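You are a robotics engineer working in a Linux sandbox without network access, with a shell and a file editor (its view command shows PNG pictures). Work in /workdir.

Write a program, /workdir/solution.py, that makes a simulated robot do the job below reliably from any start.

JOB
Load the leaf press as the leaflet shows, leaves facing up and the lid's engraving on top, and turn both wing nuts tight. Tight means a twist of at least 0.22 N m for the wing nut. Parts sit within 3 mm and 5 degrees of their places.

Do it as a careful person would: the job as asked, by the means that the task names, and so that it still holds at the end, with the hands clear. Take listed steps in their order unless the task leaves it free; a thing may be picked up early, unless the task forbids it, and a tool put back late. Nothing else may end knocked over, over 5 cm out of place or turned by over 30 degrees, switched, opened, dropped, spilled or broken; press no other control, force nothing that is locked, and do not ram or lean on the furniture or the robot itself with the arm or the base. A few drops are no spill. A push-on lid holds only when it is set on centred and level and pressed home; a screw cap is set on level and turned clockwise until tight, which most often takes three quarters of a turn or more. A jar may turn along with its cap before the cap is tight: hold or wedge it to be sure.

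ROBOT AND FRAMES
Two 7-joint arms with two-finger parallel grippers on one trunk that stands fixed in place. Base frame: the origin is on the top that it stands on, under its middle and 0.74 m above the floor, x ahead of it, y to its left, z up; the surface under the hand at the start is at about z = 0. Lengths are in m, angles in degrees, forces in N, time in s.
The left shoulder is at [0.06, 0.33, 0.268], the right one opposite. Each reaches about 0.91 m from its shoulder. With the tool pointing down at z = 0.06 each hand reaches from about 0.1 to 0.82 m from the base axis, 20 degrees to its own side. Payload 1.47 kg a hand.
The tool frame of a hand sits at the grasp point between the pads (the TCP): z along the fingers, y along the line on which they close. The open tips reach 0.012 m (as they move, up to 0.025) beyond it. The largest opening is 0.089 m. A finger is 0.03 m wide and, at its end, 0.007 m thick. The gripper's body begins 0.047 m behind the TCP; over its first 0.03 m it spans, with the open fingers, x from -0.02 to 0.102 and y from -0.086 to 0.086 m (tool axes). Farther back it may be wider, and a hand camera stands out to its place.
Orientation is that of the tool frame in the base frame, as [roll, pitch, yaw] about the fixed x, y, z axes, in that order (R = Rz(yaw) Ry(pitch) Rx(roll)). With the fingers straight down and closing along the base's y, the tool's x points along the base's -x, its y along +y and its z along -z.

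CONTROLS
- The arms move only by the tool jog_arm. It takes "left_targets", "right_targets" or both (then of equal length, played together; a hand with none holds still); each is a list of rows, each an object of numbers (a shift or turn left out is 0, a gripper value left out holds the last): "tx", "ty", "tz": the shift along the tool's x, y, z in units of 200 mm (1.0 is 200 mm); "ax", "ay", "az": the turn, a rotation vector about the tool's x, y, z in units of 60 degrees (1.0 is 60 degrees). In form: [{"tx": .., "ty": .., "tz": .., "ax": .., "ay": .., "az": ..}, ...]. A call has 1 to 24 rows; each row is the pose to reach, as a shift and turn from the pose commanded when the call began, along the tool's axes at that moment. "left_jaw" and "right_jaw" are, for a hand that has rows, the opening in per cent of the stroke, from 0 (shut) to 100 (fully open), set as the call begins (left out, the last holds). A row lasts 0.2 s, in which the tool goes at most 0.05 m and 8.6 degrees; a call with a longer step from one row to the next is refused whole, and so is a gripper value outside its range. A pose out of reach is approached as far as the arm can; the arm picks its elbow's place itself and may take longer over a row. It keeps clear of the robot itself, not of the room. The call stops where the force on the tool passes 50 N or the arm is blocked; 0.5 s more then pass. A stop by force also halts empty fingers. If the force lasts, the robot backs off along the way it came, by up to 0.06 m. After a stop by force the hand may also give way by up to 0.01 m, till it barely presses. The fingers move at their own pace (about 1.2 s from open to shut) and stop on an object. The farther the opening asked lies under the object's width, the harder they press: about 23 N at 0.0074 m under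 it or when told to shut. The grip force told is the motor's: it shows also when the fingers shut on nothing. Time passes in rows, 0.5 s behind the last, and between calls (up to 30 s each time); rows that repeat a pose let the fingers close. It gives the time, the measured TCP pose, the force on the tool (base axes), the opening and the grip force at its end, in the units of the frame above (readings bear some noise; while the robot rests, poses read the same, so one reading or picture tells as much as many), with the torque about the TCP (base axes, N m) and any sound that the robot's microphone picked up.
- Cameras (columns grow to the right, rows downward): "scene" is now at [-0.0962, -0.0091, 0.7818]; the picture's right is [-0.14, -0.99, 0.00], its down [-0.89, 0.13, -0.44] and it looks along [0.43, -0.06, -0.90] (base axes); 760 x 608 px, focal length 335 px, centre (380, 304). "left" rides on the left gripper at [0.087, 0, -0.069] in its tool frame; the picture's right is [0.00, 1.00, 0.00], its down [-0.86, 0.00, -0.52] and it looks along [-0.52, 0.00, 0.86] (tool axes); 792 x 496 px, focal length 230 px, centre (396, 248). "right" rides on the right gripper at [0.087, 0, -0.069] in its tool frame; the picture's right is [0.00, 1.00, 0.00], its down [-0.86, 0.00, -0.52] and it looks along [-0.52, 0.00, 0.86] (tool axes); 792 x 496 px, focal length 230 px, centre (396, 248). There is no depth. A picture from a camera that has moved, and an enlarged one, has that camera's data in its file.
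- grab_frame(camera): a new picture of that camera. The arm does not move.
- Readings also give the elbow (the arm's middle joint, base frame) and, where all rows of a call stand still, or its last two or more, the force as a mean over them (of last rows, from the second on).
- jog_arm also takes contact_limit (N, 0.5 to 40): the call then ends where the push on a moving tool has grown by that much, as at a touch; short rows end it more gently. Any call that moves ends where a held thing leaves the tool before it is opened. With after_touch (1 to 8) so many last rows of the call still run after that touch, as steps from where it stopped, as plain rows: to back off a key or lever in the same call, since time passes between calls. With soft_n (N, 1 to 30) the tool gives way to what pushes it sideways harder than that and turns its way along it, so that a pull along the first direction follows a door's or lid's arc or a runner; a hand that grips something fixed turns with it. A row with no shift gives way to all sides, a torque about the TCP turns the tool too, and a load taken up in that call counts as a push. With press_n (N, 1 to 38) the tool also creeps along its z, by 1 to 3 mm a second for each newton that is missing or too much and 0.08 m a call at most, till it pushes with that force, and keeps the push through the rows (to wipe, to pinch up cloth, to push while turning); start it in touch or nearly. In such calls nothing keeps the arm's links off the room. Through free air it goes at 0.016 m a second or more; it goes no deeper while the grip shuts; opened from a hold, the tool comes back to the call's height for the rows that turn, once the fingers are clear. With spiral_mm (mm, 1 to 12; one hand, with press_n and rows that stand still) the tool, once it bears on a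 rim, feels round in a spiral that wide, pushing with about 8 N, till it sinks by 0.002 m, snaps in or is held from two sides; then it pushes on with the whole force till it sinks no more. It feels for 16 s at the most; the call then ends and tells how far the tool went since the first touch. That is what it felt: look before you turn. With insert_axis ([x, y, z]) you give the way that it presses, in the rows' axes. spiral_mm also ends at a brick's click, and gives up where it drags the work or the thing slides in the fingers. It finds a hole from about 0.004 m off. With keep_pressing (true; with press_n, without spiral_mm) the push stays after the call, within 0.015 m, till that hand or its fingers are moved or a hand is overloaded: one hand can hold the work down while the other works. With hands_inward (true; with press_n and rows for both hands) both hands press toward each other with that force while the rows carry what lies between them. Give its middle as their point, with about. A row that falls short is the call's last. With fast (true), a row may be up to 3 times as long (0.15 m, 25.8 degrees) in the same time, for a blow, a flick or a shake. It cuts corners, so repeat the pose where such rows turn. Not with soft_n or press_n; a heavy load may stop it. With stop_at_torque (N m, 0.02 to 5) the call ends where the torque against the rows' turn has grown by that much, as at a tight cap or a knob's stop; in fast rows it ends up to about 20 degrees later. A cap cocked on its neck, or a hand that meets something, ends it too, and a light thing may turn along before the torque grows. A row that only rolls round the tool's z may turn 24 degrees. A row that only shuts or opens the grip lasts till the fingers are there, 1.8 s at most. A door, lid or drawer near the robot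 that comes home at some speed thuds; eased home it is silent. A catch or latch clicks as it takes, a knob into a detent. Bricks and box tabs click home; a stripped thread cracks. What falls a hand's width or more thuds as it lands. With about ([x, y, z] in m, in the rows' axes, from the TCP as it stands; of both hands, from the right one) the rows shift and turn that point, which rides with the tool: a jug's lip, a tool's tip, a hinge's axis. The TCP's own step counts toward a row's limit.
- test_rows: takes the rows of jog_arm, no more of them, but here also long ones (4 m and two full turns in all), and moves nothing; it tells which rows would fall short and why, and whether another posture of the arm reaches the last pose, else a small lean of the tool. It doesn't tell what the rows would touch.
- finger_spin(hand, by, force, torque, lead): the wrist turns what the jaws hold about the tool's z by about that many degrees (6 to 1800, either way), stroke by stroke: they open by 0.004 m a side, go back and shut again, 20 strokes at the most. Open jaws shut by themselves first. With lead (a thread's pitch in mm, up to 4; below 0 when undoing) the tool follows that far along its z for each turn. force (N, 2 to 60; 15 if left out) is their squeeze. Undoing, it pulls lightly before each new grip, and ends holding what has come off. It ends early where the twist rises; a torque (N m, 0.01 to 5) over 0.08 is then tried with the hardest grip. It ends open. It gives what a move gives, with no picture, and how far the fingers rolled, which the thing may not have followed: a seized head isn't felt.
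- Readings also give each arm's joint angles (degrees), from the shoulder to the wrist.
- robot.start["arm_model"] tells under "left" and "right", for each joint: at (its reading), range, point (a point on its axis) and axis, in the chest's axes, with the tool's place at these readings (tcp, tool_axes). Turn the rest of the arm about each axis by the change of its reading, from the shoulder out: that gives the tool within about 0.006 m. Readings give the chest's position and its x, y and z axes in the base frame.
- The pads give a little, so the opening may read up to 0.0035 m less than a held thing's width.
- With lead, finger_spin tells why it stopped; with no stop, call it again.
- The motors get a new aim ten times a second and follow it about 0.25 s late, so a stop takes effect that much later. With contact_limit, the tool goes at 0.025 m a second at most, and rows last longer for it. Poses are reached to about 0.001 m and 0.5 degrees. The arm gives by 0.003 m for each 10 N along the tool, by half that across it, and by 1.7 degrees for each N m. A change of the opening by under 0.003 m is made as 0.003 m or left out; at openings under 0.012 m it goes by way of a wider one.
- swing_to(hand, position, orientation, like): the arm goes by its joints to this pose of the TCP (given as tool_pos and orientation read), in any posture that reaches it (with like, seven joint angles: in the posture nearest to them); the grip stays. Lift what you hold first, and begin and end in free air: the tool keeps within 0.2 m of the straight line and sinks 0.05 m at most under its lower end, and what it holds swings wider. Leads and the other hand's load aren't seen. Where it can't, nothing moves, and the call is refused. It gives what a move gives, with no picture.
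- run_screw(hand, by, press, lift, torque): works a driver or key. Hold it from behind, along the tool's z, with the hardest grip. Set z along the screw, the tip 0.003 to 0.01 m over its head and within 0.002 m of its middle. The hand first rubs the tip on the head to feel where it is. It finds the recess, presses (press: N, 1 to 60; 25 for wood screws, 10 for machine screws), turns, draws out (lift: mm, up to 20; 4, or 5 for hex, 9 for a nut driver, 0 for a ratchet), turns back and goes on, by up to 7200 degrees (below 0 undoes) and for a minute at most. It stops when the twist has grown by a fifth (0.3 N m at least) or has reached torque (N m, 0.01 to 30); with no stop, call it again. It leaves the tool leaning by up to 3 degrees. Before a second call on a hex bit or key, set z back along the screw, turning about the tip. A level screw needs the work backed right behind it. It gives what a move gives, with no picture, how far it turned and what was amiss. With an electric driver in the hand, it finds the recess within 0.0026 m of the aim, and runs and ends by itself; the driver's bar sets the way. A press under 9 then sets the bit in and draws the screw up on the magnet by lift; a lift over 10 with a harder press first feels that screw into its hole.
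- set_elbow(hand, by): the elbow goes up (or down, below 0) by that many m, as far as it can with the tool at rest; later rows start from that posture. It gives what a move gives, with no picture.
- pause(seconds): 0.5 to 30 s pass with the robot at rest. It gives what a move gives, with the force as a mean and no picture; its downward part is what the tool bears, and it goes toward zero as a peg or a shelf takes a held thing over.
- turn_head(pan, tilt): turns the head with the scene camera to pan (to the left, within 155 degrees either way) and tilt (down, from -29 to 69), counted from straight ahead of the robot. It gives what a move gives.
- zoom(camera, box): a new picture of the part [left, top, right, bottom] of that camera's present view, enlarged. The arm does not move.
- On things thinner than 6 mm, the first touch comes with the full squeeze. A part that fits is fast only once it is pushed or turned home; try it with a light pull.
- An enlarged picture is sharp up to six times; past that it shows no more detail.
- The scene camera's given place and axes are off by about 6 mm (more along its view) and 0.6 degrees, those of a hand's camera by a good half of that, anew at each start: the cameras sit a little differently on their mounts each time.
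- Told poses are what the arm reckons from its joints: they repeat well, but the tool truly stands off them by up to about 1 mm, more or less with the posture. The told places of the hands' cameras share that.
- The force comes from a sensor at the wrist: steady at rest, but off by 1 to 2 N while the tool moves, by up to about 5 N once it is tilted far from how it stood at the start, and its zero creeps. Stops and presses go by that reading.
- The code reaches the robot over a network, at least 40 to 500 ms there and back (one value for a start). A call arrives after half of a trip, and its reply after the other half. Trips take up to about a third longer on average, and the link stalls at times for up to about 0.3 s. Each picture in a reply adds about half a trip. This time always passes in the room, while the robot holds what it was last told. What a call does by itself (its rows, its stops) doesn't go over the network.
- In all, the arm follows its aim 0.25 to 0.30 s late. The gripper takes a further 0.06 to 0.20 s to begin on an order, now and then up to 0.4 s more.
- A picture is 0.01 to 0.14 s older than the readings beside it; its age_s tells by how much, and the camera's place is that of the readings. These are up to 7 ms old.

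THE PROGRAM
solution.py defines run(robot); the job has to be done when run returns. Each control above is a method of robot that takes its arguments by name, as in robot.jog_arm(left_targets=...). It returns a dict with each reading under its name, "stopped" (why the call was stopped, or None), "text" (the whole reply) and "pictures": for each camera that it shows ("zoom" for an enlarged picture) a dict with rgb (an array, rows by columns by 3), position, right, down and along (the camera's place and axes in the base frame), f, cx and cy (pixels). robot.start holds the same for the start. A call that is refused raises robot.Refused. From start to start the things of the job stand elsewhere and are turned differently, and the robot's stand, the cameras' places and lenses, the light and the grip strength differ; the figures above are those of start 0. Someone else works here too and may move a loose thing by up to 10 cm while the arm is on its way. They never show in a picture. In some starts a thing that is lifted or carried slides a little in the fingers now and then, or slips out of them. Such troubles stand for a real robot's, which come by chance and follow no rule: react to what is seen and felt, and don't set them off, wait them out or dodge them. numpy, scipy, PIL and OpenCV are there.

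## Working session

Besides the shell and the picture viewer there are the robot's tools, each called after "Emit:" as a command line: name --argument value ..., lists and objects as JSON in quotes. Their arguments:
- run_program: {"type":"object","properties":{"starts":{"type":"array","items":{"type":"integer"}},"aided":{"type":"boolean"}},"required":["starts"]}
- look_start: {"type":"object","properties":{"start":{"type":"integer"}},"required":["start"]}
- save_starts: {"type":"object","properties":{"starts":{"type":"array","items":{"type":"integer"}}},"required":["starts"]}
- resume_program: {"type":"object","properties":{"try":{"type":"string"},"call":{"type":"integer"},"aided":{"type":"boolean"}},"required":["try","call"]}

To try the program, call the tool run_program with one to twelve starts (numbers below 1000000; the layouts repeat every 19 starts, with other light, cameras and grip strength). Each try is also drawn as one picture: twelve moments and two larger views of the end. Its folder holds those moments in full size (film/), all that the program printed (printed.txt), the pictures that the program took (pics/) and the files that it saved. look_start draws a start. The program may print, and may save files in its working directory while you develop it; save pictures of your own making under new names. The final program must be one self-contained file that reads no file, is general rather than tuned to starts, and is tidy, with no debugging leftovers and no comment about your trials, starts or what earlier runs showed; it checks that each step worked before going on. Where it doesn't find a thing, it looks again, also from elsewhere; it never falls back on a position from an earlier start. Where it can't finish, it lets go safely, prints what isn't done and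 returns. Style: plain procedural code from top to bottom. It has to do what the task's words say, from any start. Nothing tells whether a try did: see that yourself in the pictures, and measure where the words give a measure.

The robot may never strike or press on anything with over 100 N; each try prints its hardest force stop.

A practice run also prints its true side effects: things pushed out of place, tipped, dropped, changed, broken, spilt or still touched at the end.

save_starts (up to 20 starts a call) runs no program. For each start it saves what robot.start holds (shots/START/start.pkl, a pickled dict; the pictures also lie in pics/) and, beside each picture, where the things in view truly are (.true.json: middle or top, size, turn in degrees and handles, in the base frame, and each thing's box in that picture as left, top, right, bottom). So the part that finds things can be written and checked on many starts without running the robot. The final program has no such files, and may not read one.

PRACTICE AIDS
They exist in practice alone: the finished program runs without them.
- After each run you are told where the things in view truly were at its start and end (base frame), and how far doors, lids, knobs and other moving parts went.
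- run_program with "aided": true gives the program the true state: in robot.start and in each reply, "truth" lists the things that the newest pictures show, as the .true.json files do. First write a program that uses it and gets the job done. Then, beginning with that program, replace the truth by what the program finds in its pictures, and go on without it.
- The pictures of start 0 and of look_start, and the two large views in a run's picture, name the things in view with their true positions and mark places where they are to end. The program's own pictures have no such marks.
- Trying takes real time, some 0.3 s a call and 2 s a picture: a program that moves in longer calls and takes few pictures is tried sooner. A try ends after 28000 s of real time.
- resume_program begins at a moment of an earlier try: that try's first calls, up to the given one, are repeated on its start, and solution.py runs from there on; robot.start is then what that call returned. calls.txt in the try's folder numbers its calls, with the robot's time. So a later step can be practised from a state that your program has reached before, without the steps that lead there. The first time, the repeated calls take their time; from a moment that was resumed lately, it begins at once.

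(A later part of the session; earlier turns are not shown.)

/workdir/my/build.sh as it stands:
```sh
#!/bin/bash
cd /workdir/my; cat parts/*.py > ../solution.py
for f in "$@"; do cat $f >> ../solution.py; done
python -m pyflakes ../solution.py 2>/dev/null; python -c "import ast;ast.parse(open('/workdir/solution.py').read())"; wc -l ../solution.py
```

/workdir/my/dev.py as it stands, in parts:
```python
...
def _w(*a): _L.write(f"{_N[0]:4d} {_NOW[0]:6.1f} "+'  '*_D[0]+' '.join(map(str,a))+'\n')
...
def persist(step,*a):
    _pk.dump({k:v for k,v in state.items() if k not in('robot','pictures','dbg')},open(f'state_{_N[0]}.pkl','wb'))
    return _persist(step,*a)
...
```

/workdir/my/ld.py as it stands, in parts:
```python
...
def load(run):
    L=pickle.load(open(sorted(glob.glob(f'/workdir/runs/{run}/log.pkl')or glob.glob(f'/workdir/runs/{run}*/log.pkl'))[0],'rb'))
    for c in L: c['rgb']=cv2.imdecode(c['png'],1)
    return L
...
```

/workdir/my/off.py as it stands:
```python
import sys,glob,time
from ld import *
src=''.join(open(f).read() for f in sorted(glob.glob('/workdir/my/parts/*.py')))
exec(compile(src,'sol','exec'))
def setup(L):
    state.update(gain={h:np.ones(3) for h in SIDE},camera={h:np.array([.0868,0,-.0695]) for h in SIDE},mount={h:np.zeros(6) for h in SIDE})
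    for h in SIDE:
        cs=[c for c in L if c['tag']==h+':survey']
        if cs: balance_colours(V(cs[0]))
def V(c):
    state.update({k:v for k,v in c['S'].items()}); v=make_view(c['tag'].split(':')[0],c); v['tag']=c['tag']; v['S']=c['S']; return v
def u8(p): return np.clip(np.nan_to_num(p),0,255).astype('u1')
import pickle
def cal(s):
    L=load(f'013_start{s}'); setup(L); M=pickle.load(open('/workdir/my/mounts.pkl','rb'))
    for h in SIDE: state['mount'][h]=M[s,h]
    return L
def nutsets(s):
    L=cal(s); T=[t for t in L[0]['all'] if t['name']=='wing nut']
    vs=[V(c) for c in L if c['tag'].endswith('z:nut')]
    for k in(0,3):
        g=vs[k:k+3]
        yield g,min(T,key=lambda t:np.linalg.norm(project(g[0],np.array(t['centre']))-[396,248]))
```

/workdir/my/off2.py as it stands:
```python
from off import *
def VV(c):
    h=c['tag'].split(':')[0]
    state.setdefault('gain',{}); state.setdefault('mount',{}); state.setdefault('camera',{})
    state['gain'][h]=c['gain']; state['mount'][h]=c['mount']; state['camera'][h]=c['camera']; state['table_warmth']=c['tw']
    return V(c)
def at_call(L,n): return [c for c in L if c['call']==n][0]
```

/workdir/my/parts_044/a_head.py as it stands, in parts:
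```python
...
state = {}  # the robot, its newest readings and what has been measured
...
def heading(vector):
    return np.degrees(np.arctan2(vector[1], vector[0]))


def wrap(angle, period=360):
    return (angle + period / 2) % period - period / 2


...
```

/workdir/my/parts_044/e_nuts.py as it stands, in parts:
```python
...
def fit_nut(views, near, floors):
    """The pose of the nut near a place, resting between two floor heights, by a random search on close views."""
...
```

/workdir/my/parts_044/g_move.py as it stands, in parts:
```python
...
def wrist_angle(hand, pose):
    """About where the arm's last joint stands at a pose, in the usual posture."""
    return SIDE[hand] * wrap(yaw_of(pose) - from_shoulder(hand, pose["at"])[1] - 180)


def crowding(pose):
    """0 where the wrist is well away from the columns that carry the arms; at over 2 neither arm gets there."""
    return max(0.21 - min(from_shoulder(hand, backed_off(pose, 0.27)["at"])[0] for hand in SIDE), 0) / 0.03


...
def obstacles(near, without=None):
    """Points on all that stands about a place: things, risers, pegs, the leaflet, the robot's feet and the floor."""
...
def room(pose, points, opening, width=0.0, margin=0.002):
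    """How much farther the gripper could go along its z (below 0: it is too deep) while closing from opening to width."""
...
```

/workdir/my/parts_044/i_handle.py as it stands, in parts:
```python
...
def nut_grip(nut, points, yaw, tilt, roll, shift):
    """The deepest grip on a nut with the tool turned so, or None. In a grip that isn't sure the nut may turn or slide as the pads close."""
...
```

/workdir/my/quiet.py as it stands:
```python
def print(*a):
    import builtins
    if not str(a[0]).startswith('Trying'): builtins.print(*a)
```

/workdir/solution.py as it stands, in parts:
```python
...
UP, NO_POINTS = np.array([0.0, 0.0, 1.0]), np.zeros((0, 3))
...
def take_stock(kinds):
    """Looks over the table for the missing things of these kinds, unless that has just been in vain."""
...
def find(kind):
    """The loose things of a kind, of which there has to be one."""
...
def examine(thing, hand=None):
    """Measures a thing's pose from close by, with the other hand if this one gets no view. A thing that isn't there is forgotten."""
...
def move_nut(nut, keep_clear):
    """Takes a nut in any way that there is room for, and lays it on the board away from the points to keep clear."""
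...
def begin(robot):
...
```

View /workdir/my/m.png

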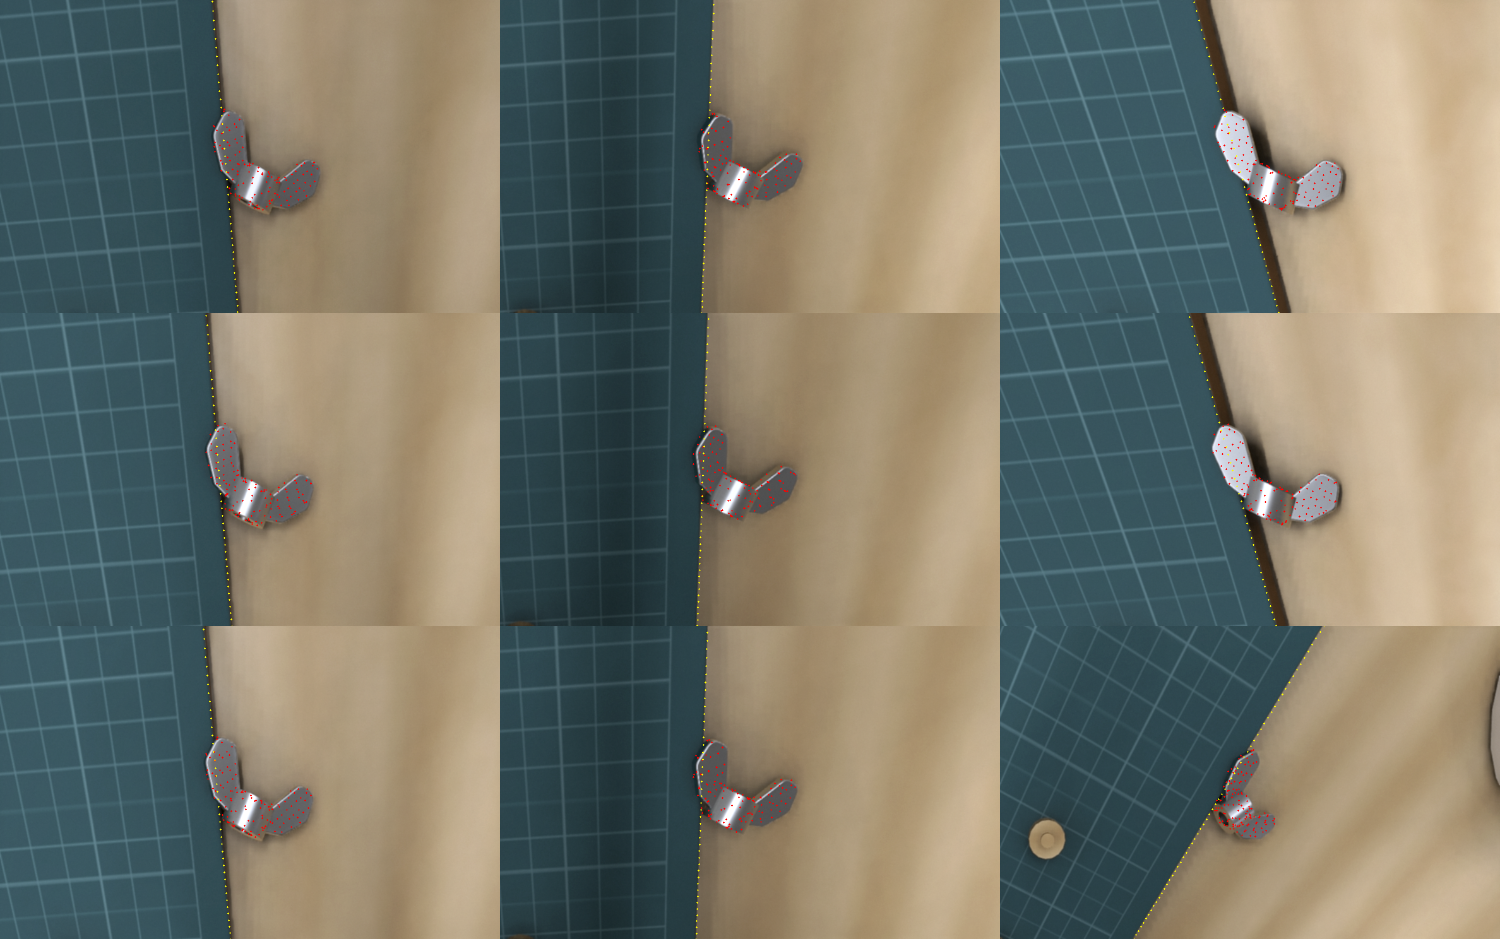

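```bash
cd /workdir/my && cat > t62.py <<'E'
from off2 import *
state.update(pickle.load(open('/tmp/s122.pkl','rb')))
D='/workdir/runs/045_start122/pics/'
def PV(name,hand):
    j=json.load(open(D+name+'.json')); rgb=np.array(Image.open(D+name+'.png').convert('RGB'))
    return {"rgb":(rgb*state['gain'][hand]).astype(np.float32),"hand":hand,"f":j['f'],"centre":np.array([j['cx'],j['cy']]),"told_at":np.array(j['position']),"told_axes":np.column_stack([j['right'],j['down'],j['along']])}
for ns in ((639,643,647),(665,669,673),(827,831,836)):
    vs=[PV(f'{n}_zoom','left') for n in ns]
    nut=fit_nut(vs,np.array([.166,-.213,.011]),(0,.009))
    points, span, grips = obstacles(nut["at"], nut), heading(nut["axes"][:, 0]), []
    for change, tilt, roll in product(range(0, 360, 15), (0, -12, 15, -24, 30, -34, 45), (0, -13, 13, -26, 26)):
        found = [nut_grip(nut, points, span + change, tilt, roll, shift) for shift in (0, -0.005, 0.005, -0.009, 0.009, 0.012 * np.sign(tilt))]
        for grip in sorted(filter(None, found), key=lambda grip: (not grip["sure"], grip["cost"]))[:1]:
            tight = room(grip["poses"][0], points, grip["opening"], grip["opening"] - 0.006, 0.004) < -0.004
            grips.append(dict(grip, cost=grip["cost"] + 1.5 * tight,tight=tight,k=(wrap(span+change),tilt,roll)))
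    G=[dict(g,cost=g['cost']+crowding(g['poses'][0])+abs(wrist_angle('left',g['poses'][0]))/300) for g in grips if crowding(g['poses'][0])<2]
    print(len(grips),len(G),sum(g['sure'] for g in G), sum(g['sure'] for g in grips))
    for s in (True,False):
      for g in sorted([g for g in G if g['sure']==s],key=lambda g:g['cost'])[:8]:
        p=g['poses'][0]; print(s,np.round(g['k']),f"cost {g['cost']:.1f} crowd {crowding(p):.1f} tight {g['tight']} floor {g['on_floor']} o {g['opening']*1e3:.1f}",np.round(p['at']*1e3,1),[round(1e3*room(p,points,g['opening'],g['width']-.004,m),1) for m in (0,.0015,.003,.005,.01)])
E
python t62.py; ls /workdir/runs/045_start122/film
```

```text
119 91 0 5
False [-177.    0.    0.] cost 3.6 crowd 2.0 tight False floor True o 37.5 [ 158.8 -217.    25.6] [np.float64(0.4), np.float64(0.4), np.float64(0.4), np.float64(-8.6), np.float64(-8.6)]
False [3. 0. 0.] cost 3.6 crowd 2.0 tight False floor True o 37.5 [ 158.8 -217.    25.6] [np.float64(0.4), np.float64(0.4), np.float64(0.4), np.float64(-8.6), np.float64(-199.4)]
False [168. -24.  13.] cost 3.9 crowd 0.4 tight False floor True o 32.1 [ 165.3 -219.8   33.9] [np.float64(1.4), np.float64(0.4), np.float64(-2.0), np.float64(-3.8), np.float64(-10.6)]
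False [-12.  30. -13.] cost 3.9 crowd 0.0 tight False floor True o 31.8 [ 168.4 -220.7   34.8] [np.float64(2.5), np.float64(0.4), np.float64(-2.2), np.float64(-3.7), np.float64(-12.1)]
False [153.   0.   0.] cost 4.4 crowd 1.8 tight False floor True o 30.6 [ 163.5 -211.8   34.7] [np.float64(0.4), np.float64(0.4), np.float64(0.4), np.float64(0.4), np.float64(0.4)]
False [-27.   0.   0.] cost 4.7 crowd 1.8 tight False floor True o 30.6 [ 163.5 -211.8   34.7] [np.float64(0.4), np.float64(0.4), np.float64(0.4), np.float64(0.4), np.float64(0.4)]
False [153.  45.   0.] cost 5.0 crowd 0.0 tight False floor True o 30.6 [ 156.1 -208.    33.3] [np.float64(1.1), np.float64(0.4), np.float64(0.4), np.float64(-0.3), np.float64(-3.2)]
False [138.  45.  13.] cost 5.1 crowd 0.0 tight False floor True o 32.7 [ 155.9 -212.7   34.1] [np.float64(1.6), np.float64(0.4), np.float64(-0.2), np.float64(-1.8), np.float64(-7.8)]
102 78 0 3
False [-178.    0.    0.] cost 3.7 crowd 2.0 tight False floor True o 37.5 [ 158.9 -216.9   25.6] [np.float64(0.4), np.float64(0.4), np.float64(0.4), np.float64(-8.6), np.float64(-8.6)]
False [2. 0. 0.] cost 3.8 crowd 2.0 tight False floor True o 37.5 [ 158.9 -216.9   25.6] [np.float64(0.4), np.float64(0.4), np.float64(0.4), np.float64(-8.6), np.float64(-199.4)]
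False [167. -24.  13.] cost 4.1 crowd 0.4 tight False floor True o 32.2 [ 165.7 -220.1   34.4] [np.float64(2.0), np.float64(0.4), np.float64(-1.9), np.float64(-3.7), np.float64(-9.9)]
False [152.  45.   0.] cost 4.8 crowd 0.0 tight False floor True o 30.5 [ 156.3 -208.    32.6] [np.float64(0.4), np.float64(0.4), np.float64(-0.3), np.float64(-0.9), np.float64(-4.1)]
False [152.   0.   0.] cost 5.0 crowd 1.8 tight False floor True o 30.5 [ 163.5 -211.8   34.7] [np.float64(0.4), np.float64(0.4), np.float64(0.4), np.float64(0.4), np.float64(0.4)]
False [152.  30.   0.] cost 5.1 crowd 0.8 tight False floor True o 30.5 [ 155.6 -207.6   30.9] [np.float64(0.4), np.float64(0.4), np.float64(-0.1), np.float64(-1.2), np.float64(-4.1)]
False [-28. -34.   0.] cost 5.3 crowd 0.5 tight False floor True o 30.5 [ 157.9 -208.8   32.6] [np.float64(0.4), np.float64(0.4), np.float64(-0.1), np.float64(-0.6), np.float64(-2.8)]
False [-28.   0.   0.] cost 5.3 crowd 1.8 tight False floor True o 30.5 [ 163.5 -211.8   34.7] [np.float64(0.4), np.float64(0.4), np.float64(0.4), np.float64(0.4), np.float64(0.4)]
89 68 0 2
False [153.  45.   0.] cost 4.9 crowd 0.0 tight False floor True o 30.4 [ 155.7 -208.3   32.2] [np.float64(0.4), np.float64(0.4), np.float64(-0.2), np.float64(-0.9), np.float64(-4.7)]
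False [ 3. 15.  0.] cost 5.4 crowd 0.1 tight False floor True o 37.5 [ 161.2 -217.    28.9] [np.float64(0.9), np.float64(0.4), np.float64(-0.0), np.float64(-0.5), np.float64(-14.9)]
False [153.  30.   0.] cost 5.5 crowd 0.8 tight False floor True o 30.4 [ 155.  -207.9   30.6] [np.float64(0.4), np.float64(0.4), np.float64(-0.3), np.float64(-1.2), np.float64(-4.3)]
False [-27. -34.   0.] cost 5.5 crowd 0.6 tight False floor True o 30.4 [ 157.2 -209.1   32.3] [np.float64(0.4), np.float64(0.4), np.float64(-0.1), np.float64(-0.6), np.float64(-3.2)]
False [-177.  -12.    0.] cost 5.6 crowd 0.5 tight False floor True o 37.5 [ 160.  -217.1   28.4] [np.float64(0.8), np.float64(0.4), np.float64(0.1), np.float64(-0.3), np.float64(-10.6)]
False [-177.  -24.    0.] cost 5.6 crowd 0.0 tight False floor True o 37.5 [ 164.9 -216.8   29.7] [np.float64(1.3), np.float64(0.4), np.float64(-0.5), np.float64(-1.3), np.float64(-13.6)]
False [153.  15.   0.] cost 6.2 crowd 1.8 tight False floor True o 30.4 [ 165.3 -213.2   34.9] [np.float64(0.4), np.float64(0.4), np.float64(0.2), np.float64(-0.1), np.float64(-0.8)]
False [-27. -12.   0.] cost 6.3 crowd 1.9 tight False floor True o 30.4 [ 157.9 -209.4   33. ] [np.float64(0.4), np.float64(0.4), np.float64(0.2), np.float64(0.0), np.float64(-0.5)]
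00_0s.png
01_49s.png
02_87s.png
03_149s.png
04_213s.png
05_332s.png
06_459s.png
07_669s.png
08_782s.png
09_965s.png
10_1129s.png
11_1384s.png
```

```bash
cd /workdir/runs && grep -n "get down" -B8 -A22 044_start103/trace.txt | cut -c1-200; grep -l "don't get down round the nut\|met something" 0[34]*/printed.txt
```

```text
126- 568  933.5   = examine l base [ 370.2 -127.    24. ] yaw 75.8 lean 0.0 | err [0.2 0. ] yaw -0.2 tilt 0 z [0.009, 0.073]
127- 568  933.5   > fetch_nut left
128- 580  948.1     = fit_nut score 159 nut [ 167.  -213.8    6.8] yaw -27.1 lean 95.2 | err [ 1.  -0.8] yaw -0.1 tilt 99 z [-0.005, 0.02]
129- 580  948.1     = examine l nut [ 167.  -213.8    6.8] yaw -27.1 lean 95.2 | err [ 1.  -0.8] yaw -0.1 tilt 99 z [-0.005, 0.02]
130- 580  948.1     > tip_over left nut
131- 580  948.1       = first_in_reach left none of 1
132- 580  948.1     = tip_over False
133- 580  948.1     > move_nut nut
134: 587  968.0       !! pick the fingers don't get down round the nut
135- 587  968.0 > recover
136- 592  978.7 > load_nut 1
137- 597  984.7   = find_bolt [-0.6  -0.72]
138- 597  984.7   = examine l base [ 370.3 -127.    24. ] yaw 75.8 lean 0.0 | err [0.3 0. ] yaw -0.2 tilt 0 z [0.009, 0.073]
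139- 597  984.7   > fetch_nut left
140- 609  999.3     = fit_nut score 159 nut [ 167.1 -213.7    7. ] yaw 152.5 lean 94.9 | err [ 1.1 -0.7] yaw -0.5 tilt 99 z [-0.005, 0.02]
141- 609  999.3     = examine l nut [ 167.1 -213.7    7. ] yaw 152.5 lean 94.9 | err [ 1.1 -0.7] yaw -0.5 tilt 99 z [-0.005, 0.02]
142- 609  999.3     > tip_over left nut
143- 609  999.3       = first_in_reach left none of 1
144- 609  999.3     = tip_over False
145- 609  999.3     > move_nut nut
146- 616 1019.6       = pick l nut [ 5.7 -0.  27.6] yaw -180 lean 18 o 0.0123 g 28.3
147- 617 1019.6       = first_in_reach left cost 0.4 crowd 0.0 of 113
148- 617 1019.6       = low_carry 0.071
149- 619 1026.9       STOP stopped in row 24 (left hand): the held thing left the tool; the commanded pose is now the measured one
150- 619 1026.9       !! move_nut the left arm was stopped: stopped in row 24 (left hand): the held thing left the tool; the commanded pose is now the measured one
151- 619 1026.9 > recover
152- 624 1037.6 > load_nut 1
153- 629 1043.5   = find_bolt [-0.6  -0.72]
154- 629 1043.5   = examine l base [ 370.1 -126.8   24. ] yaw 75.8 lean 0.0 | err [0.1 0.2] yaw -0.2 tilt 0 z [0.009, 0.073]
155- 629 1043.5   > take_nut_on_bolt left 1
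156- 633 1048.4     = find_wings None
040_start59/printed.txt
040_start71/printed.txt
043_start79/printed.txt
044_start103/printed.txt
045_start122/printed.txt
```

```bash
cd /workdir/runs && awk '$1>=579 && $1<=620' 044_start103/calls2.txt | cut -c1-330 | grep -v pause; sed -n 156,200p 044_start103/trace.txt | cut -c1-170
```

```text
581 test left every row is in reach
582 956.7 jog_arm left n23 {'left_jaw': 40.30746397361115} [173.5, -227.7, 129.5] [-166.8, 12.3, 2.8] F[0.6, 0.3, 0.1] T0.04 o0.0359 g0.0 J[57, 40, 25, 79, -6, 79, 82]  
583 961.1 jog_arm left n3 {'contact_limit': 6} [170.1, -223.6, 40.3] [-167.0, 11.8, 2.8] F[0.8, 0.5, 2.8] T0.04 o0.0359 g0.1 J[58, 45, 23, 85, -8, 67, 82]  
584 962.8 jog_arm left n5 {} [170.0, -223.3, 40.0] [-167.6, 11.9, 3.0] F[1.4, -0.4, 4.1] T0.04 o0.0359 g0.4 J[58, 45, 23, 86, -8, 66, 82]  
585 964.5 jog_arm left n5 {} [169.7, -223.5, 40.0] [-167.3, 11.8, 3.1] F[2.6, -0.7, 5.7] T0.06 o0.0359 g1.2 J[58, 45, 23, 86, -8, 67, 83]  
586 966.2 jog_arm left n5 {} [169.8, -223.0, 40.0] [-167.2, 12.0, 2.8] F[3.0, -1.9, 7.7] T0.05 o0.0365 g0.2 J[58, 45, 23, 86, -8, 67, 82]  
587 968.0 jog_arm left n11 {'contact_limit': 3} [169.7, -224.0, 39.8] [-167.7, 11.8, 2.8] F[-0.2, 0.7, 2.5] T0.02 o0.0359 g0.1 J[58, 45, 23, 86, -8, 66, 82] stopped in row 6 (left hand): the force on the tool changed by as much as was asked; the commanded pose now lies on the row's line, as far along as the tool got 
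588 968.9 jog_arm left n1 {'left_jaw': 40.337078651685395} [169.7, -224.1, 39.8] [-167.6, 11.9, 2.8] F[-0.3, 0.7, 2.6] T0.01 o0.0359 g0.0 J[58, 45, 23, 86, -8, 66, 82]  
589 970.7 jog_arm left n5 {} [176.1, -229.9, 129.4] [-167.6, 11.9, 2.8] F[0.3, 0.5, 0.5] T0.04 o0.0359 g0.1 J[58, 40, 24, 80, -6, 78, 82]  
590 972.0 jog_arm left n3 {} [175.6, -230.2, 150.3] [-167.6, 11.9, 2.8] F[0.4, 0.1, -0.2] T0.03 o0.0359 g0.1 J[58, 38, 24, 78, -5, 81, 82]  
591 977.5 jog_arm left n24 {} [300.8, 420.0, 340.2] [179.8, 0.3, -90.0] F[-0.3, 0.2, 0.4] T0.01 o0.0359 g0.1 J[32, -54, -30, 133, -24, 97, -79]  
592 978.7 swing_to left n0 {} [300.2, 419.6, 339.8] [179.8, 0.3, -90.0] F[0.0, -0.2, 0.3] T0.01 o0.0359 g0.0 J[14, -48, -21, 134, -16, 92, -90]  
593 test left every row is in reach
594 983.2 jog_arm left n18 {} [343.2, -100.1, 226.5] [-179.9, -0.3, -45.0] F[0.0, -0.3, 0.3] T0.01 o0.0359 g0.0 J[28, 10, 30, 107, -6, 64, 16]  
598 test left every row is in reach
599 988.3 jog_arm left n9 {} [122.6, -137.1, 191.3] [-179.9, -0.2, -59.9] F[0.0, 0.3, 0.7] T0.01 o0.0359 g0.0 J[41, 3, 42, 120, -3, 57, 25]  
602 test left every row is in reach
603 992.2 jog_arm left n6 {} [185.3, -200.1, 190.9] [179.8, 0.2, -60.0] F[-0.3, -0.1, 0.0] T0.02 o0.0359 g0.0 J[43, 20, 38, 102, -14, 62, 26]  
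606 test left every row is in reach
607 997.8 jog_arm left n15 {} [72.6, -125.6, 191.0] [-179.9, 0.0, -90.1] F[-0.2, 0.3, 0.0] T0.02 o0.0359 g0.0 J[39, 0, 49, 124, 0, 57, -2]  
610 test left every row is in reach
611 1007.9 jog_arm left n23 {'left_jaw': 40.29228340723081} [174.8, -228.1, 129.6] [-167.2, 12.2, 2.3] F[0.5, 0.3, 0.4] T0.03 o0.0359 g0.1 J[53, 41, 31, 79, -10, 79, 84]  
612 1012.3 jog_arm left n3 {'contact_limit': 6} [168.7, -221.4, 38.9] [-166.7, 11.9, 2.4] F[0.5, 0.0, 0.2] T0.03 o0.0359 g0.1 J[54, 47, 29, 86, -12, 68, 85]  
613 1015.2 jog_arm left n9 {'contact_limit': 3} [167.4, -220.5, 31.4] [-166.8, 11.9, 2.4] F[-0.5, 0.2, 0.9] T0.0 o0.0359 g0.0 J[54, 47, 29, 86, -12, 67, 85] stopped in row 9 (left hand): the force on the tool changed by as much as was asked; the commanded pose now lies on the row's line, as far along as the tool got 
614 1016.7 jog_arm left n4 {} [167.4, -220.1, 33.3] [-166.8, 11.9, 2.4] F[0.6, 0.4, 0.1] T0.04 o0.0359 g0.1 J[54, 47, 29, 86, -12, 67, 85]  
615 1018.4 jog_arm left n1 {'left_jaw': 0.0} [167.3, -220.9, 34.3] [-166.8, 12.0, 2.4] F[0.4, -0.2, 2.5] T0.03 o0.0123 g28.2 J[54, 47, 29, 86, -12, 67, 85]  
617 test left every row is in reach
618 1021.4 jog_arm left n3 {} [167.2, -220.2, 70.3] [-166.8, 11.9, 2.4] F[0.0, 0.2, 0.5] T0.02 o0.0123 g27.5 J[54, 44, 30, 85, -11, 71, 85]  
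619 1026.9 jog_arm left n24 {} [273.3, -92.0, 70.5] [180.0, 0.0, -148.2] F[-0.1, -0.2, 0.1] T0.01 o0.0 g22.7 J[8, 26, 56, 126, -32, 44, -62] stopped in row 24 (left hand): the held thing left the tool; the commanded pose is now the measured one 
620 1028.4 jog_arm left n1 {'left_jaw': 33.70786516853933} [273.3, -91.8, 70.8] [180.0, 0.0, -148.1] F[0.0, 0.0, 0.4] T0.01 o0.03 g0.0 J[8, 26, 56, 126, -32, 44, -62]  
 633 1048.4     = find_wings None
 633 1048.4   > fetch_nut left
 643 1059.7     = sightings nut [222, -76, 12]:245.86
 657 1077.0     = fit_nut score 157 nut [223.9 -75.5  15.7] yaw 60.2 lean 89.0 | err [0.9 0.5] yaw 0.2 tilt 90 z [0.004, 0.027]
 657 1077.0     = examine ? nut [223.9 -75.5  15.7] yaw 60.2 lean 89.0 | err [0.9 0.5] yaw 0.2 tilt 90 z [0.004, 0.027]
 672 1100.2     = fit_nut score 162 nut [223.3 -76.5  15.6] yaw -117.8 lean 90.0 | err [ 0.3 -0.5] yaw 2.2 tilt 90 z [0.004, 0.027]
 672 1100.2     = examine l nut [223.3 -76.5  15.6] yaw -117.8 lean 90.0 | err [ 0.3 -0.5] yaw 2.2 tilt 90 z [0.004, 0.027]
 672 1100.2     > tip_over left nut
 680 1118.8     = tip_over True
 692 1132.9     = fit_nut score 133 nut [220.7 -73.6  15.6] yaw -121.8 lean 90.0 | err [-0.3 -0.6] yaw -1.8 tilt 117 z [0.004, 0.025]
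 692 1132.9     = examine l nut [220.7 -73.6  15.6] yaw -121.8 lean 90.0 | err [-0.3 -0.6] yaw -1.8 tilt 117 z [0.004, 0.025]
 692 1132.9     > move_nut nut
 702 1159.2       = pick r nut [-1.  -0.  23.5] yaw -121 lean 0 o 0.0156 g 28.4
 703 1159.2       = first_in_reach right cost 0.6 crowd 0.0 of 180
 703 1159.2       = low_carry 0.058
 726 1198.3     = fit_nut score 107 nut [296.  -45.7  14.3] yaw 35.0 lean 117.0 | err [-1.   0.3] yaw 4.0 tilt 117 z [0.004, 0.025]
 726 1198.3     = examine l nut [296.  -45.7  14.3] yaw 35.0 lean 117.0 | err [-1.   0.3] yaw 4.0 tilt 117 z [0.004, 0.025]
 726 1198.3     > stand_up nut
 733 1213.0       = pick l nut [-6.7 -0.  21.2] yaw -235 lean 0 o 0.0355 g 28.2
 743 1233.2     = stand_up True
 755 1244.8     = fit_nut score 70 nut [ 359.2 -132.3   72.5] yaw -134.1 lean 0.0 | err [ 0.2 -0.3] yaw 0.9 tilt 0 z [0.063, 0.082]
 755 1244.8     = examine l nut [ 359.2 -132.3   72.5] yaw -134.1 lean 0.0 | err [ 0.2 -0.3] yaw 0.9 tilt 0 z [0.063, 0.082]
 755 1244.8     > pick_upright left nut
 763 1258.9     = pick_upright True
 763 1258.9   > start_nut left 1
 768 1265.6     = find_bolt [-0.24  0.24]
 780 1287.0   > run_down left 1
 855 1444.9     STOP stopped in row 10 (left hand): the torque grew by the amount asked; the commanded pose is now the measured one
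 855 1444.9     > tighten left
 859 1449.4     = tighten True
 861 1452.2   = run_down {0: np.float64(2206.396509356207), 1: np.float64(2206.7000001244096)}
 861 1452.2 > recover
 864 1459.2 END real 3138 cpu 49
```

```bash
cd /workdir/runs && for r in 040_start59 040_start71 043_start79; do echo == $r; cat $r/printed.txt; for n in $(grep "get down round the nut\|met something" $r/trace.txt | awk '{print $1}'); do awk -v n=$n '$1>=n-3 && $1<=n' $r/calls2.txt | cut -c1-330; done; done; for r in 040_start65 0*_start46 0*_start8; do echo == $r; grep "pick . nut\|= pick" $r/trace.txt | grep nut | cut -c1-120; done
```

```text
== 040_start59
Trying again: the left arm was stopped: stopped in row 1 (left hand): the held thing left the tool; the commanded pose is now the measured one.
Trying again: the fingers missed the nut.
Trying again: the right hand met something on its way down.
The leaf press is loaded and both wing nuts are tight.
533 test right every row is in reach
534 771.9 jog_arm right n24 {'right_jaw': 47.30238108772948} [492.3, -67.7, 129.5] [-179.9, 0.0, -176.2] F[0.7, 0.0, 0.4] T0.01 o0.0421 g0.1 J[52, 14, -22, 117, 7, 50, -158]  
535 773.1 jog_arm right n3 {'right_jaw': 47.30238108772948} [492.5, -67.8, 130.2] [-179.9, 0.1, -176.2] F[0.7, -0.3, 0.3] T0.0 o0.0421 g0.0 J[52, 14, -22, 117, 7, 50, -157]  
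536 778.2 jog_arm right n3 {'contact_limit': 6} [491.5, -67.6, 33.0] [179.9, -0.2, -176.3] F[1.0, -1.4, 1.1] T0.01 o0.0421 g0.1 J[50, 26, -19, 120, 14, 36, -162] stopped in row 3 (right hand): the force on the tool changed by as much as was asked; the commanded pose now lies on the row's line, as far along as the tool got 
== 040_start71
Trying again: the right arm was stopped: stopped in row 5 (right hand): the held thing left the tool; the commanded pose is now the measured one.
Trying again: the fingers missed the nut.
Trying again: there is no room to lay a wing nut down.
Trying again: the nut isn't where it was.
Trying again: the fingers don't get down round the nut.
Trying again: neither hand can get at a wing nut.
Trying again: neither hand can get at a wing nut.
Trying again: neither hand can get at a wing nut.
Stopped: neither hand can get at a wing nut. Not done: screw on the left wing nut.
DEV CAP
1020 1471.8 jog_arm right n6 {} [164.8, -312.5, 108.2] [180.0, 24.1, 3.6] F[0.2, -1.0, 1.0] T0.0 o0.0301 g0.1 J[7, -49, 0, 174, 1, 79, 3]  
1021 1472.7 jog_arm right n6 {} [164.8, -312.5, 108.2] [180.0, 24.1, 3.6] F[0.0, -1.0, 1.0] T0.0 o0.0301 g0.1 J[7, -49, 0, 174, 1, 79, 3]  
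1022 1473.5 jog_arm right n6 {} [164.8, -312.5, 108.2] [180.0, 24.1, 3.6] F[0.1, -1.0, 0.9] T-0.01 o0.0301 g0.1 J[7, -49, 0, 174, 1, 79, 3]  
1023 1474.5 jog_arm right n24 {'contact_limit': 3} [164.8, -312.5, 108.2] [180.0, 24.1, 3.6] F[0.1, -1.0, 0.9] T0.0 o0.0301 g0.1 J[7, -49, 0, 174, 1, 79, 3]  
== 043_start79
Trying again: the right arm was stopped: stopped in row 10 (right hand): the held thing left the tool; the commanded pose is now the measured one.
Trying again: the left arm was stopped: stopped in row 3 (left hand): the held thing left the tool; the commanded pose is now the measured one.
Trying again: the right hand met something on its way down.
The leaf press is loaded and both wing nuts are tight.
702 test right every row is in reach
703 1217.7 jog_arm right n24 {'right_jaw': 48.779134269571514} [126.0, -39.9, 128.9] [179.9, -0.2, 27.9] F[1.6, 0.8, -0.1] T0.01 o0.0432 g0.1 J[38, -33, 41, 158, 27, 51, 28]  
704 1219.3 jog_arm right n4 {'right_jaw': 48.779134269571514} [126.4, -39.9, 129.9] [-180.0, -0.2, 27.9] F[1.8, 0.9, -0.3] T0.01 o0.0432 g0.1 J[38, -33, 41, 158, 27, 52, 28]  
705 1224.3 jog_arm right n3 {'contact_limit': 6} [125.8, -40.4, 32.4] [-179.7, 0.3, 27.9] F[1.6, 0.9, 0.1] T0.01 o0.0432 g0.1 J[29, -10, 53, 164, 22, 24, 34] stopped in row 3 (right hand): the force on the tool changed by as much as was asked; the commanded pose now lies on the row's line, as far along as the tool got 
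== 040_start65
 442  808.9       = pick l nut [-9.   0.  21.8] yaw -25 lean 0 o 0.0357 g 28.2
 595 1131.0       = pick l nut [ 5.2 -0.  27.9] yaw -181 lean 18 o 0.0121 g 28.0
 642 1214.8       = pick l nut [-7.8  0.  21.5] yaw -193 lean 0 o 0.0357 g 28.0
== 031_start46
== 013_start8
== 017_start8
 495  729.9     = pick l nut [-9.5 -0.  20.6] yaw -25 lean 0 o 0.0357 g 20.7
 524  773.5     = pick l nut [-9.6  0.  20.4] yaw -243 lean 0 o 0.0357 g 21.2
 552  812.9     = pick l nut [-9.8 -0.  20.4] yaw -244 lean 0 o 0.0357 g 20.8
 580  851.6     = pick l nut [-9.5  0.  20.1] yaw -248 lean 0 o 0.0357 g 21.4
 607  889.4     = pick l nut [-10.1  -0.   18.1] yaw -242 lean 0 o 0.0357 g 20.5
 635  928.0     = pick l nut [-9.4  0.  20.7] yaw -256 lean 0 o 0.0357 g 20.8
 663  967.2     = pick l nut [-10.6  -0.   17.9] yaw -241 lean 0 o 0.0357 g 21.1
 691 1005.9     = pick l nut [-9.7  0.  20.2] yaw -238 lean 0 o 0.0357 g 20.9
 719 1044.4     = pick l nut [-9.6  0.  19.7] yaw -242 lean 0 o 0.0357 g 20.9
 747 1083.5     = pick l nut [-9.8  0.  20.2] yaw -259 lean 0 o 0.0357 g 21.1
 774 1121.6     = pick l nut [-10.5   0.   18.2] yaw -240 lean 0 o 0.0357 g 21.3
 802 1160.1     = pick l nut [-9.3  0.  20.4] yaw -241 lean 0 o 0.0357 g 21.0
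 830 1199.3     = pick l nut [-8.9  0.  19.9] yaw -239 lean 0 o 0.0357 g 20.2
 858 1238.6     = pick l nut [-9.6  0.  20.4] yaw -252 lean 0 o 0.0357 g 20.9
 885 1276.1     = pick l nut [-10.   -0.   17.8] yaw -220 lean 0 o 0.0357 g 21.6
 913 1315.6     = pick l nut [-9.4 -0.  19.8] yaw -239 lean 0 o 0.0357 g 21.2
 941 1354.2     = pick l nut [-9.6  0.  20.6] yaw -246 lean 0 o 0.0357 g 21.2
 969 1393.2     = pick l nut [-9.6 -0.  20.1] yaw -242 lean 0 o 0.0357 g 20.9
 997 1432.0     = pick l nut [-10.   -0.   20.4] yaw -242 lean 0 o 0.0357 g 20.9
1025 1471.0     = pick l nut [-10.1  -0.   19.8] yaw -235 lean 0 o 0.0357 g 20.8
1052 1508.2     = pick l nut [-10.    0.   17.4] yaw -237 lean 0 o 0.0357 g 21.3
1080 1546.9     = pick l nut [-9.8  0.  20.2] yaw -247 lean 0 o 0.0357 g 21.3
1107 1584.0     = pick l nut [-10.2   0.   18.3] yaw -239 lean 0 o 0.0357 g 20.5
1135 1623.0     = pick l nut [-9.4  0.  20. ] yaw -256 lean 0 o 0.0357 g 20.6
1164 1663.8     = pick l nut [-9.7 -0.  20. ] yaw -246 lean 0 o 0.0357 g 20.5
1192 1702.5     = pick l nut [-9.1  0.  20. ] yaw -244 lean 0 o 0.0357 g 21.2
1220 1741.1     = pick l nut [-9.2 -0.  20.7] yaw -240 lean 0 o 0.0357 g 21.0
1248 1780.0     = pick l nut [-8.9 -0.  19.8] yaw -244 lean 0 o 0.0357 g 20.3
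1276 1819.4     = pick l nut [-9.3 -0.  20.5] yaw -243 lean 0 o 0.0357 g 20.3
1303 1857.0     = pick l nut [-11.    0.   18.1] yaw -241 lean 0 o 0.0357 g 20.5
1331 1895.9     = pick l nut [-9.7  0.  20.3] yaw -241 lean 0 o 0.0357 g 20.8
1359 1935.2     = pick l nut [-9.5  0.  19.6] yaw -254 lean 0 o 0.0357 g 21.0
1387 1974.9     = pick l nut [-10.5   0.   20.2] yaw -240 lean 0 o 0.0357 g 20.2
1414 2012.0     = pick l nut [-10.4  -0.   17.5] yaw -238 lean 0 o 0.0357 g 20.8
1442 2050.5     = pick l nut [-9.1 -0.  20.7] yaw -244 lean 0 o 0.0357 g 20.7
== 018_start8
== 021_start8
 430  669.3       = pick r nut [ 0.3  0.  23.2] yaw 65 lean 0 o 0.0156 g 21.2
 480  755.8       = pick l nut [-9.3 -0.  21.3] yaw -239 lean 0 o 0.0357 g 21.1
== 025_start8
 134  223.6   = pick l nut [ 5.9 -0.  22.3] yaw -164 lean 13 o 0.0123 g 21.3grep: 013_start8/trace.txt: No such file or directory
```

```bash
cd /workdir/my && cat > x1.py <<'E'

def _main(robot):
    begin(robot)
    persist(prepare,'left'); persist(prepare,'right')
    take_stock(state['needed'])
    def step():
        nut=min(find('nut'),key=lambda n:n['at'][0])
        examine(nut,'left')
        move_nut(nut,NO_POINTS)
    persist(step)
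_pk0=pick
def pick(h,t,g):
    p=g['poses'][0]
    _w('grip',h,np.round(p['at']*1e3,1),np.round(Rotation.from_matrix(p['axes']).as_euler('xyz',degrees=True),1),'o',round(g['opening']*1e3,1),'cost',g.get('cost'),'sure',g.get('sure'))
    return _pk0(h,t,g)
E
cp /workdir/solution.py /workdir/my/solution_045.py; ./build.sh dev.py x1.py
```

```text
2200 ../solution.py
```

Emit:
run_program --starts '[122]' --aided true

```text
start 122: the program ran to its end; ended at 265 s after 145 calls; force stops 0; side effects: none; picture: runs/046_start122/film.png
truly, at the start (base frame, m): press base middle [0.363, -0.124, 0.041], turned -98.0 degrees; felt pad middle [0.405, 0.087, 0.024], turned -86.0 degrees; red leaf blotter middle [0.336, -0.343, 0.024], turned -86.0 degrees; yellow leaf blotter middle [0.21, 0.074, 0.024], turned -86.0 degrees; green leaf blotter middle [0.434, -0.336, 0.024], turned -86.0 degrees; felt pad middle [0.238, -0.349, 0.024], turned -86.0 degrees; press lid middle [0.308, 0.08, 0.027], turned -86.0 degrees; steel washer middle [0.225, -0.112, 0.02], turned -86.0 degrees; steel washer middle [0.229, -0.164, 0.02], turned -86.0 degrees; wing nut middle [0.168, -0.214, 0.01], turned -30.0 degrees; wing nut middle [0.467, -0.165, 0.015], turned -115.0 degrees; leaf press leaflet middle [0.61, -0.067, 0.133], turned -91.0 degrees; teal project board middle [0.322, -0.131, 0.011], turned -86.0 degrees; letter n block middle [0.4, 0.268, 0.021], turned -84.0 degrees; letter y block middle [0.325, 0.268, 0.021], turned -84.0 degrees; letter o block middle [0.4, 0.33, 0.021], turned -95.0 degrees
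truly, at the end (base frame, m): press base middle [0.363, -0.124, 0.041], turned -98.0 degrees; felt pad middle [0.405, 0.087, 0.024], turned -86.0 degrees; red leaf blotter middle [0.336, -0.343, 0.024], turned -86.0 degrees; yellow leaf blotter middle [0.21, 0.074, 0.024], turned -86.0 degrees; green leaf blotter middle [0.434, -0.336, 0.024], turned -86.0 degrees; felt pad middle [0.238, -0.349, 0.024], turned -86.0 degrees; press lid middle [0.308, 0.08, 0.027], turned -86.0 degrees; steel washer middle [0.225, -0.112, 0.02], turned -86.0 degrees; steel washer middle [0.229, -0.164, 0.02], turned -86.0 degrees; wing nut middle [0.283, -0.092, 0.015], turned 110.0 degrees; wing nut middle [0.467, -0.165, 0.015], turned -115.0 degrees; teal project board middle [0.322, -0.131, 0.011], turned -86.0 degrees; laundry tub middle [0.282, -0.87, 0.043], turned -90.0 degrees; leaf press leaflet middle [0.61, -0.067, 0.133], turned -91.0 degrees; letter h block middle [0.25, 0.268, 0.021], turned -95.0 degrees; letter y block middle [0.325, 0.268, 0.021], turned -84.0 degrees
Trying again: the fingers missed the nut.
```

```bash
cd /workdir/runs/046_start122 && sed -n '/take_stock\|sightings nut/,$p' trace.txt | cut -c1-200; awk '$1>=104' calls2.txt | grep -v pause | cut -c1-260
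```

```text
  65  118.6 = sightings nut [222, -110, 12]:272.87 [226, -163, 12]:271.89 [468, -166, 12]:213.70 [174, -215, 12]:153.96 [368, -40, 12]:71.59
  77  134.4 = fit_nut score 141 nut [ 467.6 -164.8   14.3] yaw -115.0 lean 117.0 | err [0.6 0.2] yaw -0.0 tilt 117 z [0.004, 0.025]
  77  134.4 = examine ? nut [ 467.6 -164.8   14.3] yaw -115.0 lean 117.0 | err [0.6 0.2] yaw -0.0 tilt 117 z [0.004, 0.025]
  91  156.8 = fit_nut score 151 nut [ 168.4 -213.7    9.1] yaw -30.1 lean 105.8 | err [0.4 0.3] yaw -0.1 tilt 112 z [-0.005, 0.024]
  91  156.8 = examine ? nut [ 168.4 -213.7    9.1] yaw -30.1 lean 105.8 | err [0.4 0.3] yaw -0.1 tilt 112 z [-0.005, 0.024]
 103  171.2 = fit_nut score 153 nut [ 168.5 -213.5    9.5] yaw 150.2 lean 104.9 | err [0.5 0.5] yaw 0.2 tilt 112 z [-0.005, 0.024]
 103  171.2 = examine l nut [ 168.5 -213.5    9.5] yaw 150.2 lean 104.9 | err [0.5 0.5] yaw 0.2 tilt 112 z [-0.005, 0.024]
 103  171.2 > move_nut nut
 104  171.2   grip left [ 173.5 -215.6   34.6] [ 180.     0.  -179.8] o 37.5 cost 3.16247462175736 sure True
 111  193.9   !! pick the fingers missed the nut
 111  193.9 > recover
 128  221.0 = fit_nut score 146 nut [ 165.3 -219.6    7.5] yaw -144.0 lean 90.1 | err [0.3 0.4] yaw -2.0 tilt 87 z [-0.006, 0.02]
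 128  221.0 = examine l nut [ 165.3 -219.6    7.5] yaw -144.0 lean 90.1 | err [0.3 0.4] yaw -2.0 tilt 87 z [-0.006, 0.02]
 128  221.0 > move_nut nut
 129  221.0   grip left [ 162.8 -214.9   35.3] [167.  34.  81.] o 42.1 cost 2.295111946467495 sure True
 135  241.7   = pick l nut [13.1 -0.  23.7] yaw -91 lean 37 o 0.0283 g 27.9
 136  241.7   = low_carry 0.072
 145  265.0 END real 277 cpu 18
104 test left every row is in reach
105 179.7 jog_arm left n22 {'left_jaw': 42.11115232346616} [173.2, -215.5, 130.0] [179.7, 0.1, -179.8] F[-0.2, 0.4, 0.3] T-0.01 o0.0376 g0.1 J[44, 28, 39, 103, -21, 57, -87]  
106 184.1 jog_arm left n3 {'contact_limit': 6} [173.2, -215.8, 41.4] [-179.9, 0.0, -179.8] F[-0.2, 0.2, 0.1] T-0.01 o0.0376 g0.2 J[47, 37, 35, 106, -28, 46, -83]  
107 187.0 jog_arm left n10 {'contact_limit': 3} [173.7, -216.4, 33.5] [-179.9, 0.0, -179.8] F[-0.2, 0.1, 0.5] T-0.01 o0.038 g0.6 J[48, 38, 34, 106, -29, 45, -83] stopped in row 10 (left hand): the force on the tool changed by as much as was asked; the commande
108 188.6 jog_arm left n4 {} [173.7, -216.2, 35.3] [-179.9, 0.0, -179.8] F[-0.2, 0.2, 0.0] T0.0 o0.0376 g0.0 J[48, 37, 34, 106, -29, 45, -83]  
109 190.4 jog_arm left n1 {'left_jaw': 0.0} [173.8, -218.6, 38.5] [-179.5, -0.1, -179.7] F[-0.3, -1.5, 3.8] T0.02 o0.0 g22.1 J[48, 37, 34, 106, -28, 45, -83]  
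111 193.9 jog_arm left n1 {'left_jaw': 42.11115232346616} [173.8, -218.5, 38.5] [-179.5, -0.1, -179.7] F[-0.2, 0.2, -0.4] T-0.01 o0.0367 g0.0 J[47, 37, 34, 106, -28, 45, -83]  
112 194.9 jog_arm left n1 {'left_jaw': 41.23595505617978} [173.9, -218.5, 38.5] [-179.5, -0.1, -179.7] F[-0.2, 0.2, -0.4] T-0.01 o0.0367 g0.1 J[47, 37, 34, 106, -28, 45, -83]  
113 196.7 jog_arm left n5 {} [173.0, -216.4, 126.8] [-179.8, 0.1, -179.8] F[0.0, 0.5, 0.1] T-0.01 o0.0367 g0.0 J[44, 28, 40, 104, -22, 56, -87]  
114 198.1 jog_arm left n3 {} [173.5, -216.4, 149.3] [-179.8, 0.1, -179.8] F[0.0, 0.4, 0.3] T-0.01 o0.0367 g0.1 J[43, 26, 41, 102, -20, 58, -88]  
115 203.6 jog_arm left n23 {} [299.3, 420.9, 340.2] [179.6, -0.1, -89.9] F[0.0, 0.0, -0.1] T-0.01 o0.0367 g0.0 J[-13, -44, -5, 134, -4, 89, -106]  
116 205.1 swing_to left n0 {} [300.1, 420.2, 340.4] [-179.7, 0.2, -89.8] F[-0.4, 0.0, -0.2] T-0.01 o0.0367 g0.1 J[14, -48, -21, 134, -16, 92, -91]  
117 test left every row is in reach
118 210.0 jog_arm left n19 {} [164.7, -127.7, 192.9] [179.8, -0.2, -90.2] F[-0.3, 0.2, 0.2] T0.0 o0.0367 g0.0 J[33, 3, 45, 121, -2, 57, -12]  
121 test left every row is in reach
122 214.2 jog_arm left n6 {} [230.1, -189.8, 190.5] [179.8, -0.2, -90.2] F[-0.2, 0.1, 0.2] T-0.01 o0.0367 g0.0 J[36, 21, 41, 102, -15, 62, -8]  
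125 test left every row is in reach
126 219.4 jog_arm left n10 {} [218.5, -109.0, 191.2] [-179.7, 0.2, -59.8] F[-0.3, 0.1, -0.2] T-0.01 o0.0367 g0.1 J[31, 2, 40, 121, -2, 58, 12]  
129 test left every row is in reach
130 229.8 jog_arm left n24 {'left_jaw': 47.321776703326314} [171.4, -182.3, 130.5] [170.5, 27.3, 83.2] F[-0.2, 0.0, 0.1] T0.0 o0.042 g0.1 J[56, 7, 20, 140, -17, 5, 176]  
131 231.5 jog_arm left n4 {'left_jaw': 47.321776703326314} [159.8, -197.5, 130.3] [166.8, 33.9, 81.2] F[-0.1, 0.3, 0.2] T-0.01 o0.042 g0.0 J[97, 10, -19, 142, -12, -7, 176]  
132 236.1 jog_arm left n3 {'contact_limit': 6} [161.8, -211.6, 39.8] [167.0, 34.4, 81.1] F[-0.1, 0.3, 0.1] T0.0 o0.042 g0.1 J[87, 27, -7, 138, -1, -22, 168]  
133 238.9 jog_arm left n10 {'contact_limit': 3} [163.1, -216.2, 32.9] [167.1, 34.4, 81.1] F[0.1, 0.2, -0.1] T-0.02 o0.042 g0.0 J[80, 29, 3, 136, 12, -22, 155]  
134 240.3 jog_arm left n1 {'left_jaw': 0.0} [164.7, -216.5, 34.8] [166.8, 34.5, 81.1] F[2.1, 0.5, 2.4] T-0.03 o0.0283 g27.5 J[80, 29, 3, 136, 12, -22, 155]  
136 test left every row is in reach
137 243.5 jog_arm left n3 {} [163.0, -216.4, 70.0] [167.0, 34.4, 81.1] F[-0.2, 0.2, -0.3] T0.0 o0.0283 g28.2 J[81, 22, 1, 138, 14, -17, 153]  
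138 249.1 jog_arm left n24 {} [261.4, -111.9, 72.9] [-179.6, 0.1, -53.1] F[0.0, 0.0, 0.1] T-0.01 o0.0283 g27.7 J[58, 16, 7, 124, -4, 40, 15]  
139 254.7 jog_arm left n24 {} [277.4, -97.5, 72.9] [167.2, 34.4, 165.1] F[0.3, 0.1, -0.3] T-0.02 o0.0283 g28.2 J[61, 17, 15, 128, -60, 49, -69]  
140 256.3 jog_arm left n4 {} [276.3, -97.1, 71.4] [166.5, 34.4, 164.8] F[0.1, -0.1, 0.1] T0.0 o0.0283 g27.7 J[61, 18, 15, 128, -60, 49, -69]  
141 257.9 jog_arm left n1 {'contact_limit': 6} [276.4, -96.7, 51.3] [167.0, 34.4, 165.1] F[-0.3, -0.4, 0.1] T0.02 o0.0283 g27.9 J[61, 20, 15, 128, -63, 48, -66]  
142 260.9 jog_arm left n15 {'contact_limit': 3} [276.4, -97.0, 44.1] [167.1, 34.4, 165.1] F[-0.3, -0.1, 0.8] T0.0 o0.0283 g27.9 J[61, 21, 14, 127, -64, 47, -65] stopped in row 11 (left hand): the force on the tool changed by as much as was asked; the commanded
143 262.1 jog_arm left n2 {} [276.4, -97.0, 44.1] [167.1, 34.4, 165.1] F[-0.4, 0.1, 0.6] T-0.02 o0.0283 g28.1 J[61, 21, 14, 127, -64, 47, -65]  
144 263.5 jog_arm left n1 {'left_jaw': 47.321776703326314} [276.8, -97.1, 45.2] [167.1, 34.4, 165.1] F[-0.3, 0.1, 0.2] T-0.02 o0.042 g0.0 J[61, 21, 14, 127, -64, 47, -65]  
145 265.0 jog_arm left n3 {} [259.3, -99.3, 68.4] [166.9, 34.6, 165.2] F[0.2, 0.3, 0.3] T-0.03 o0.042 g0.1 J[62, 18, 17, 128, -60, 50, -67]  
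```

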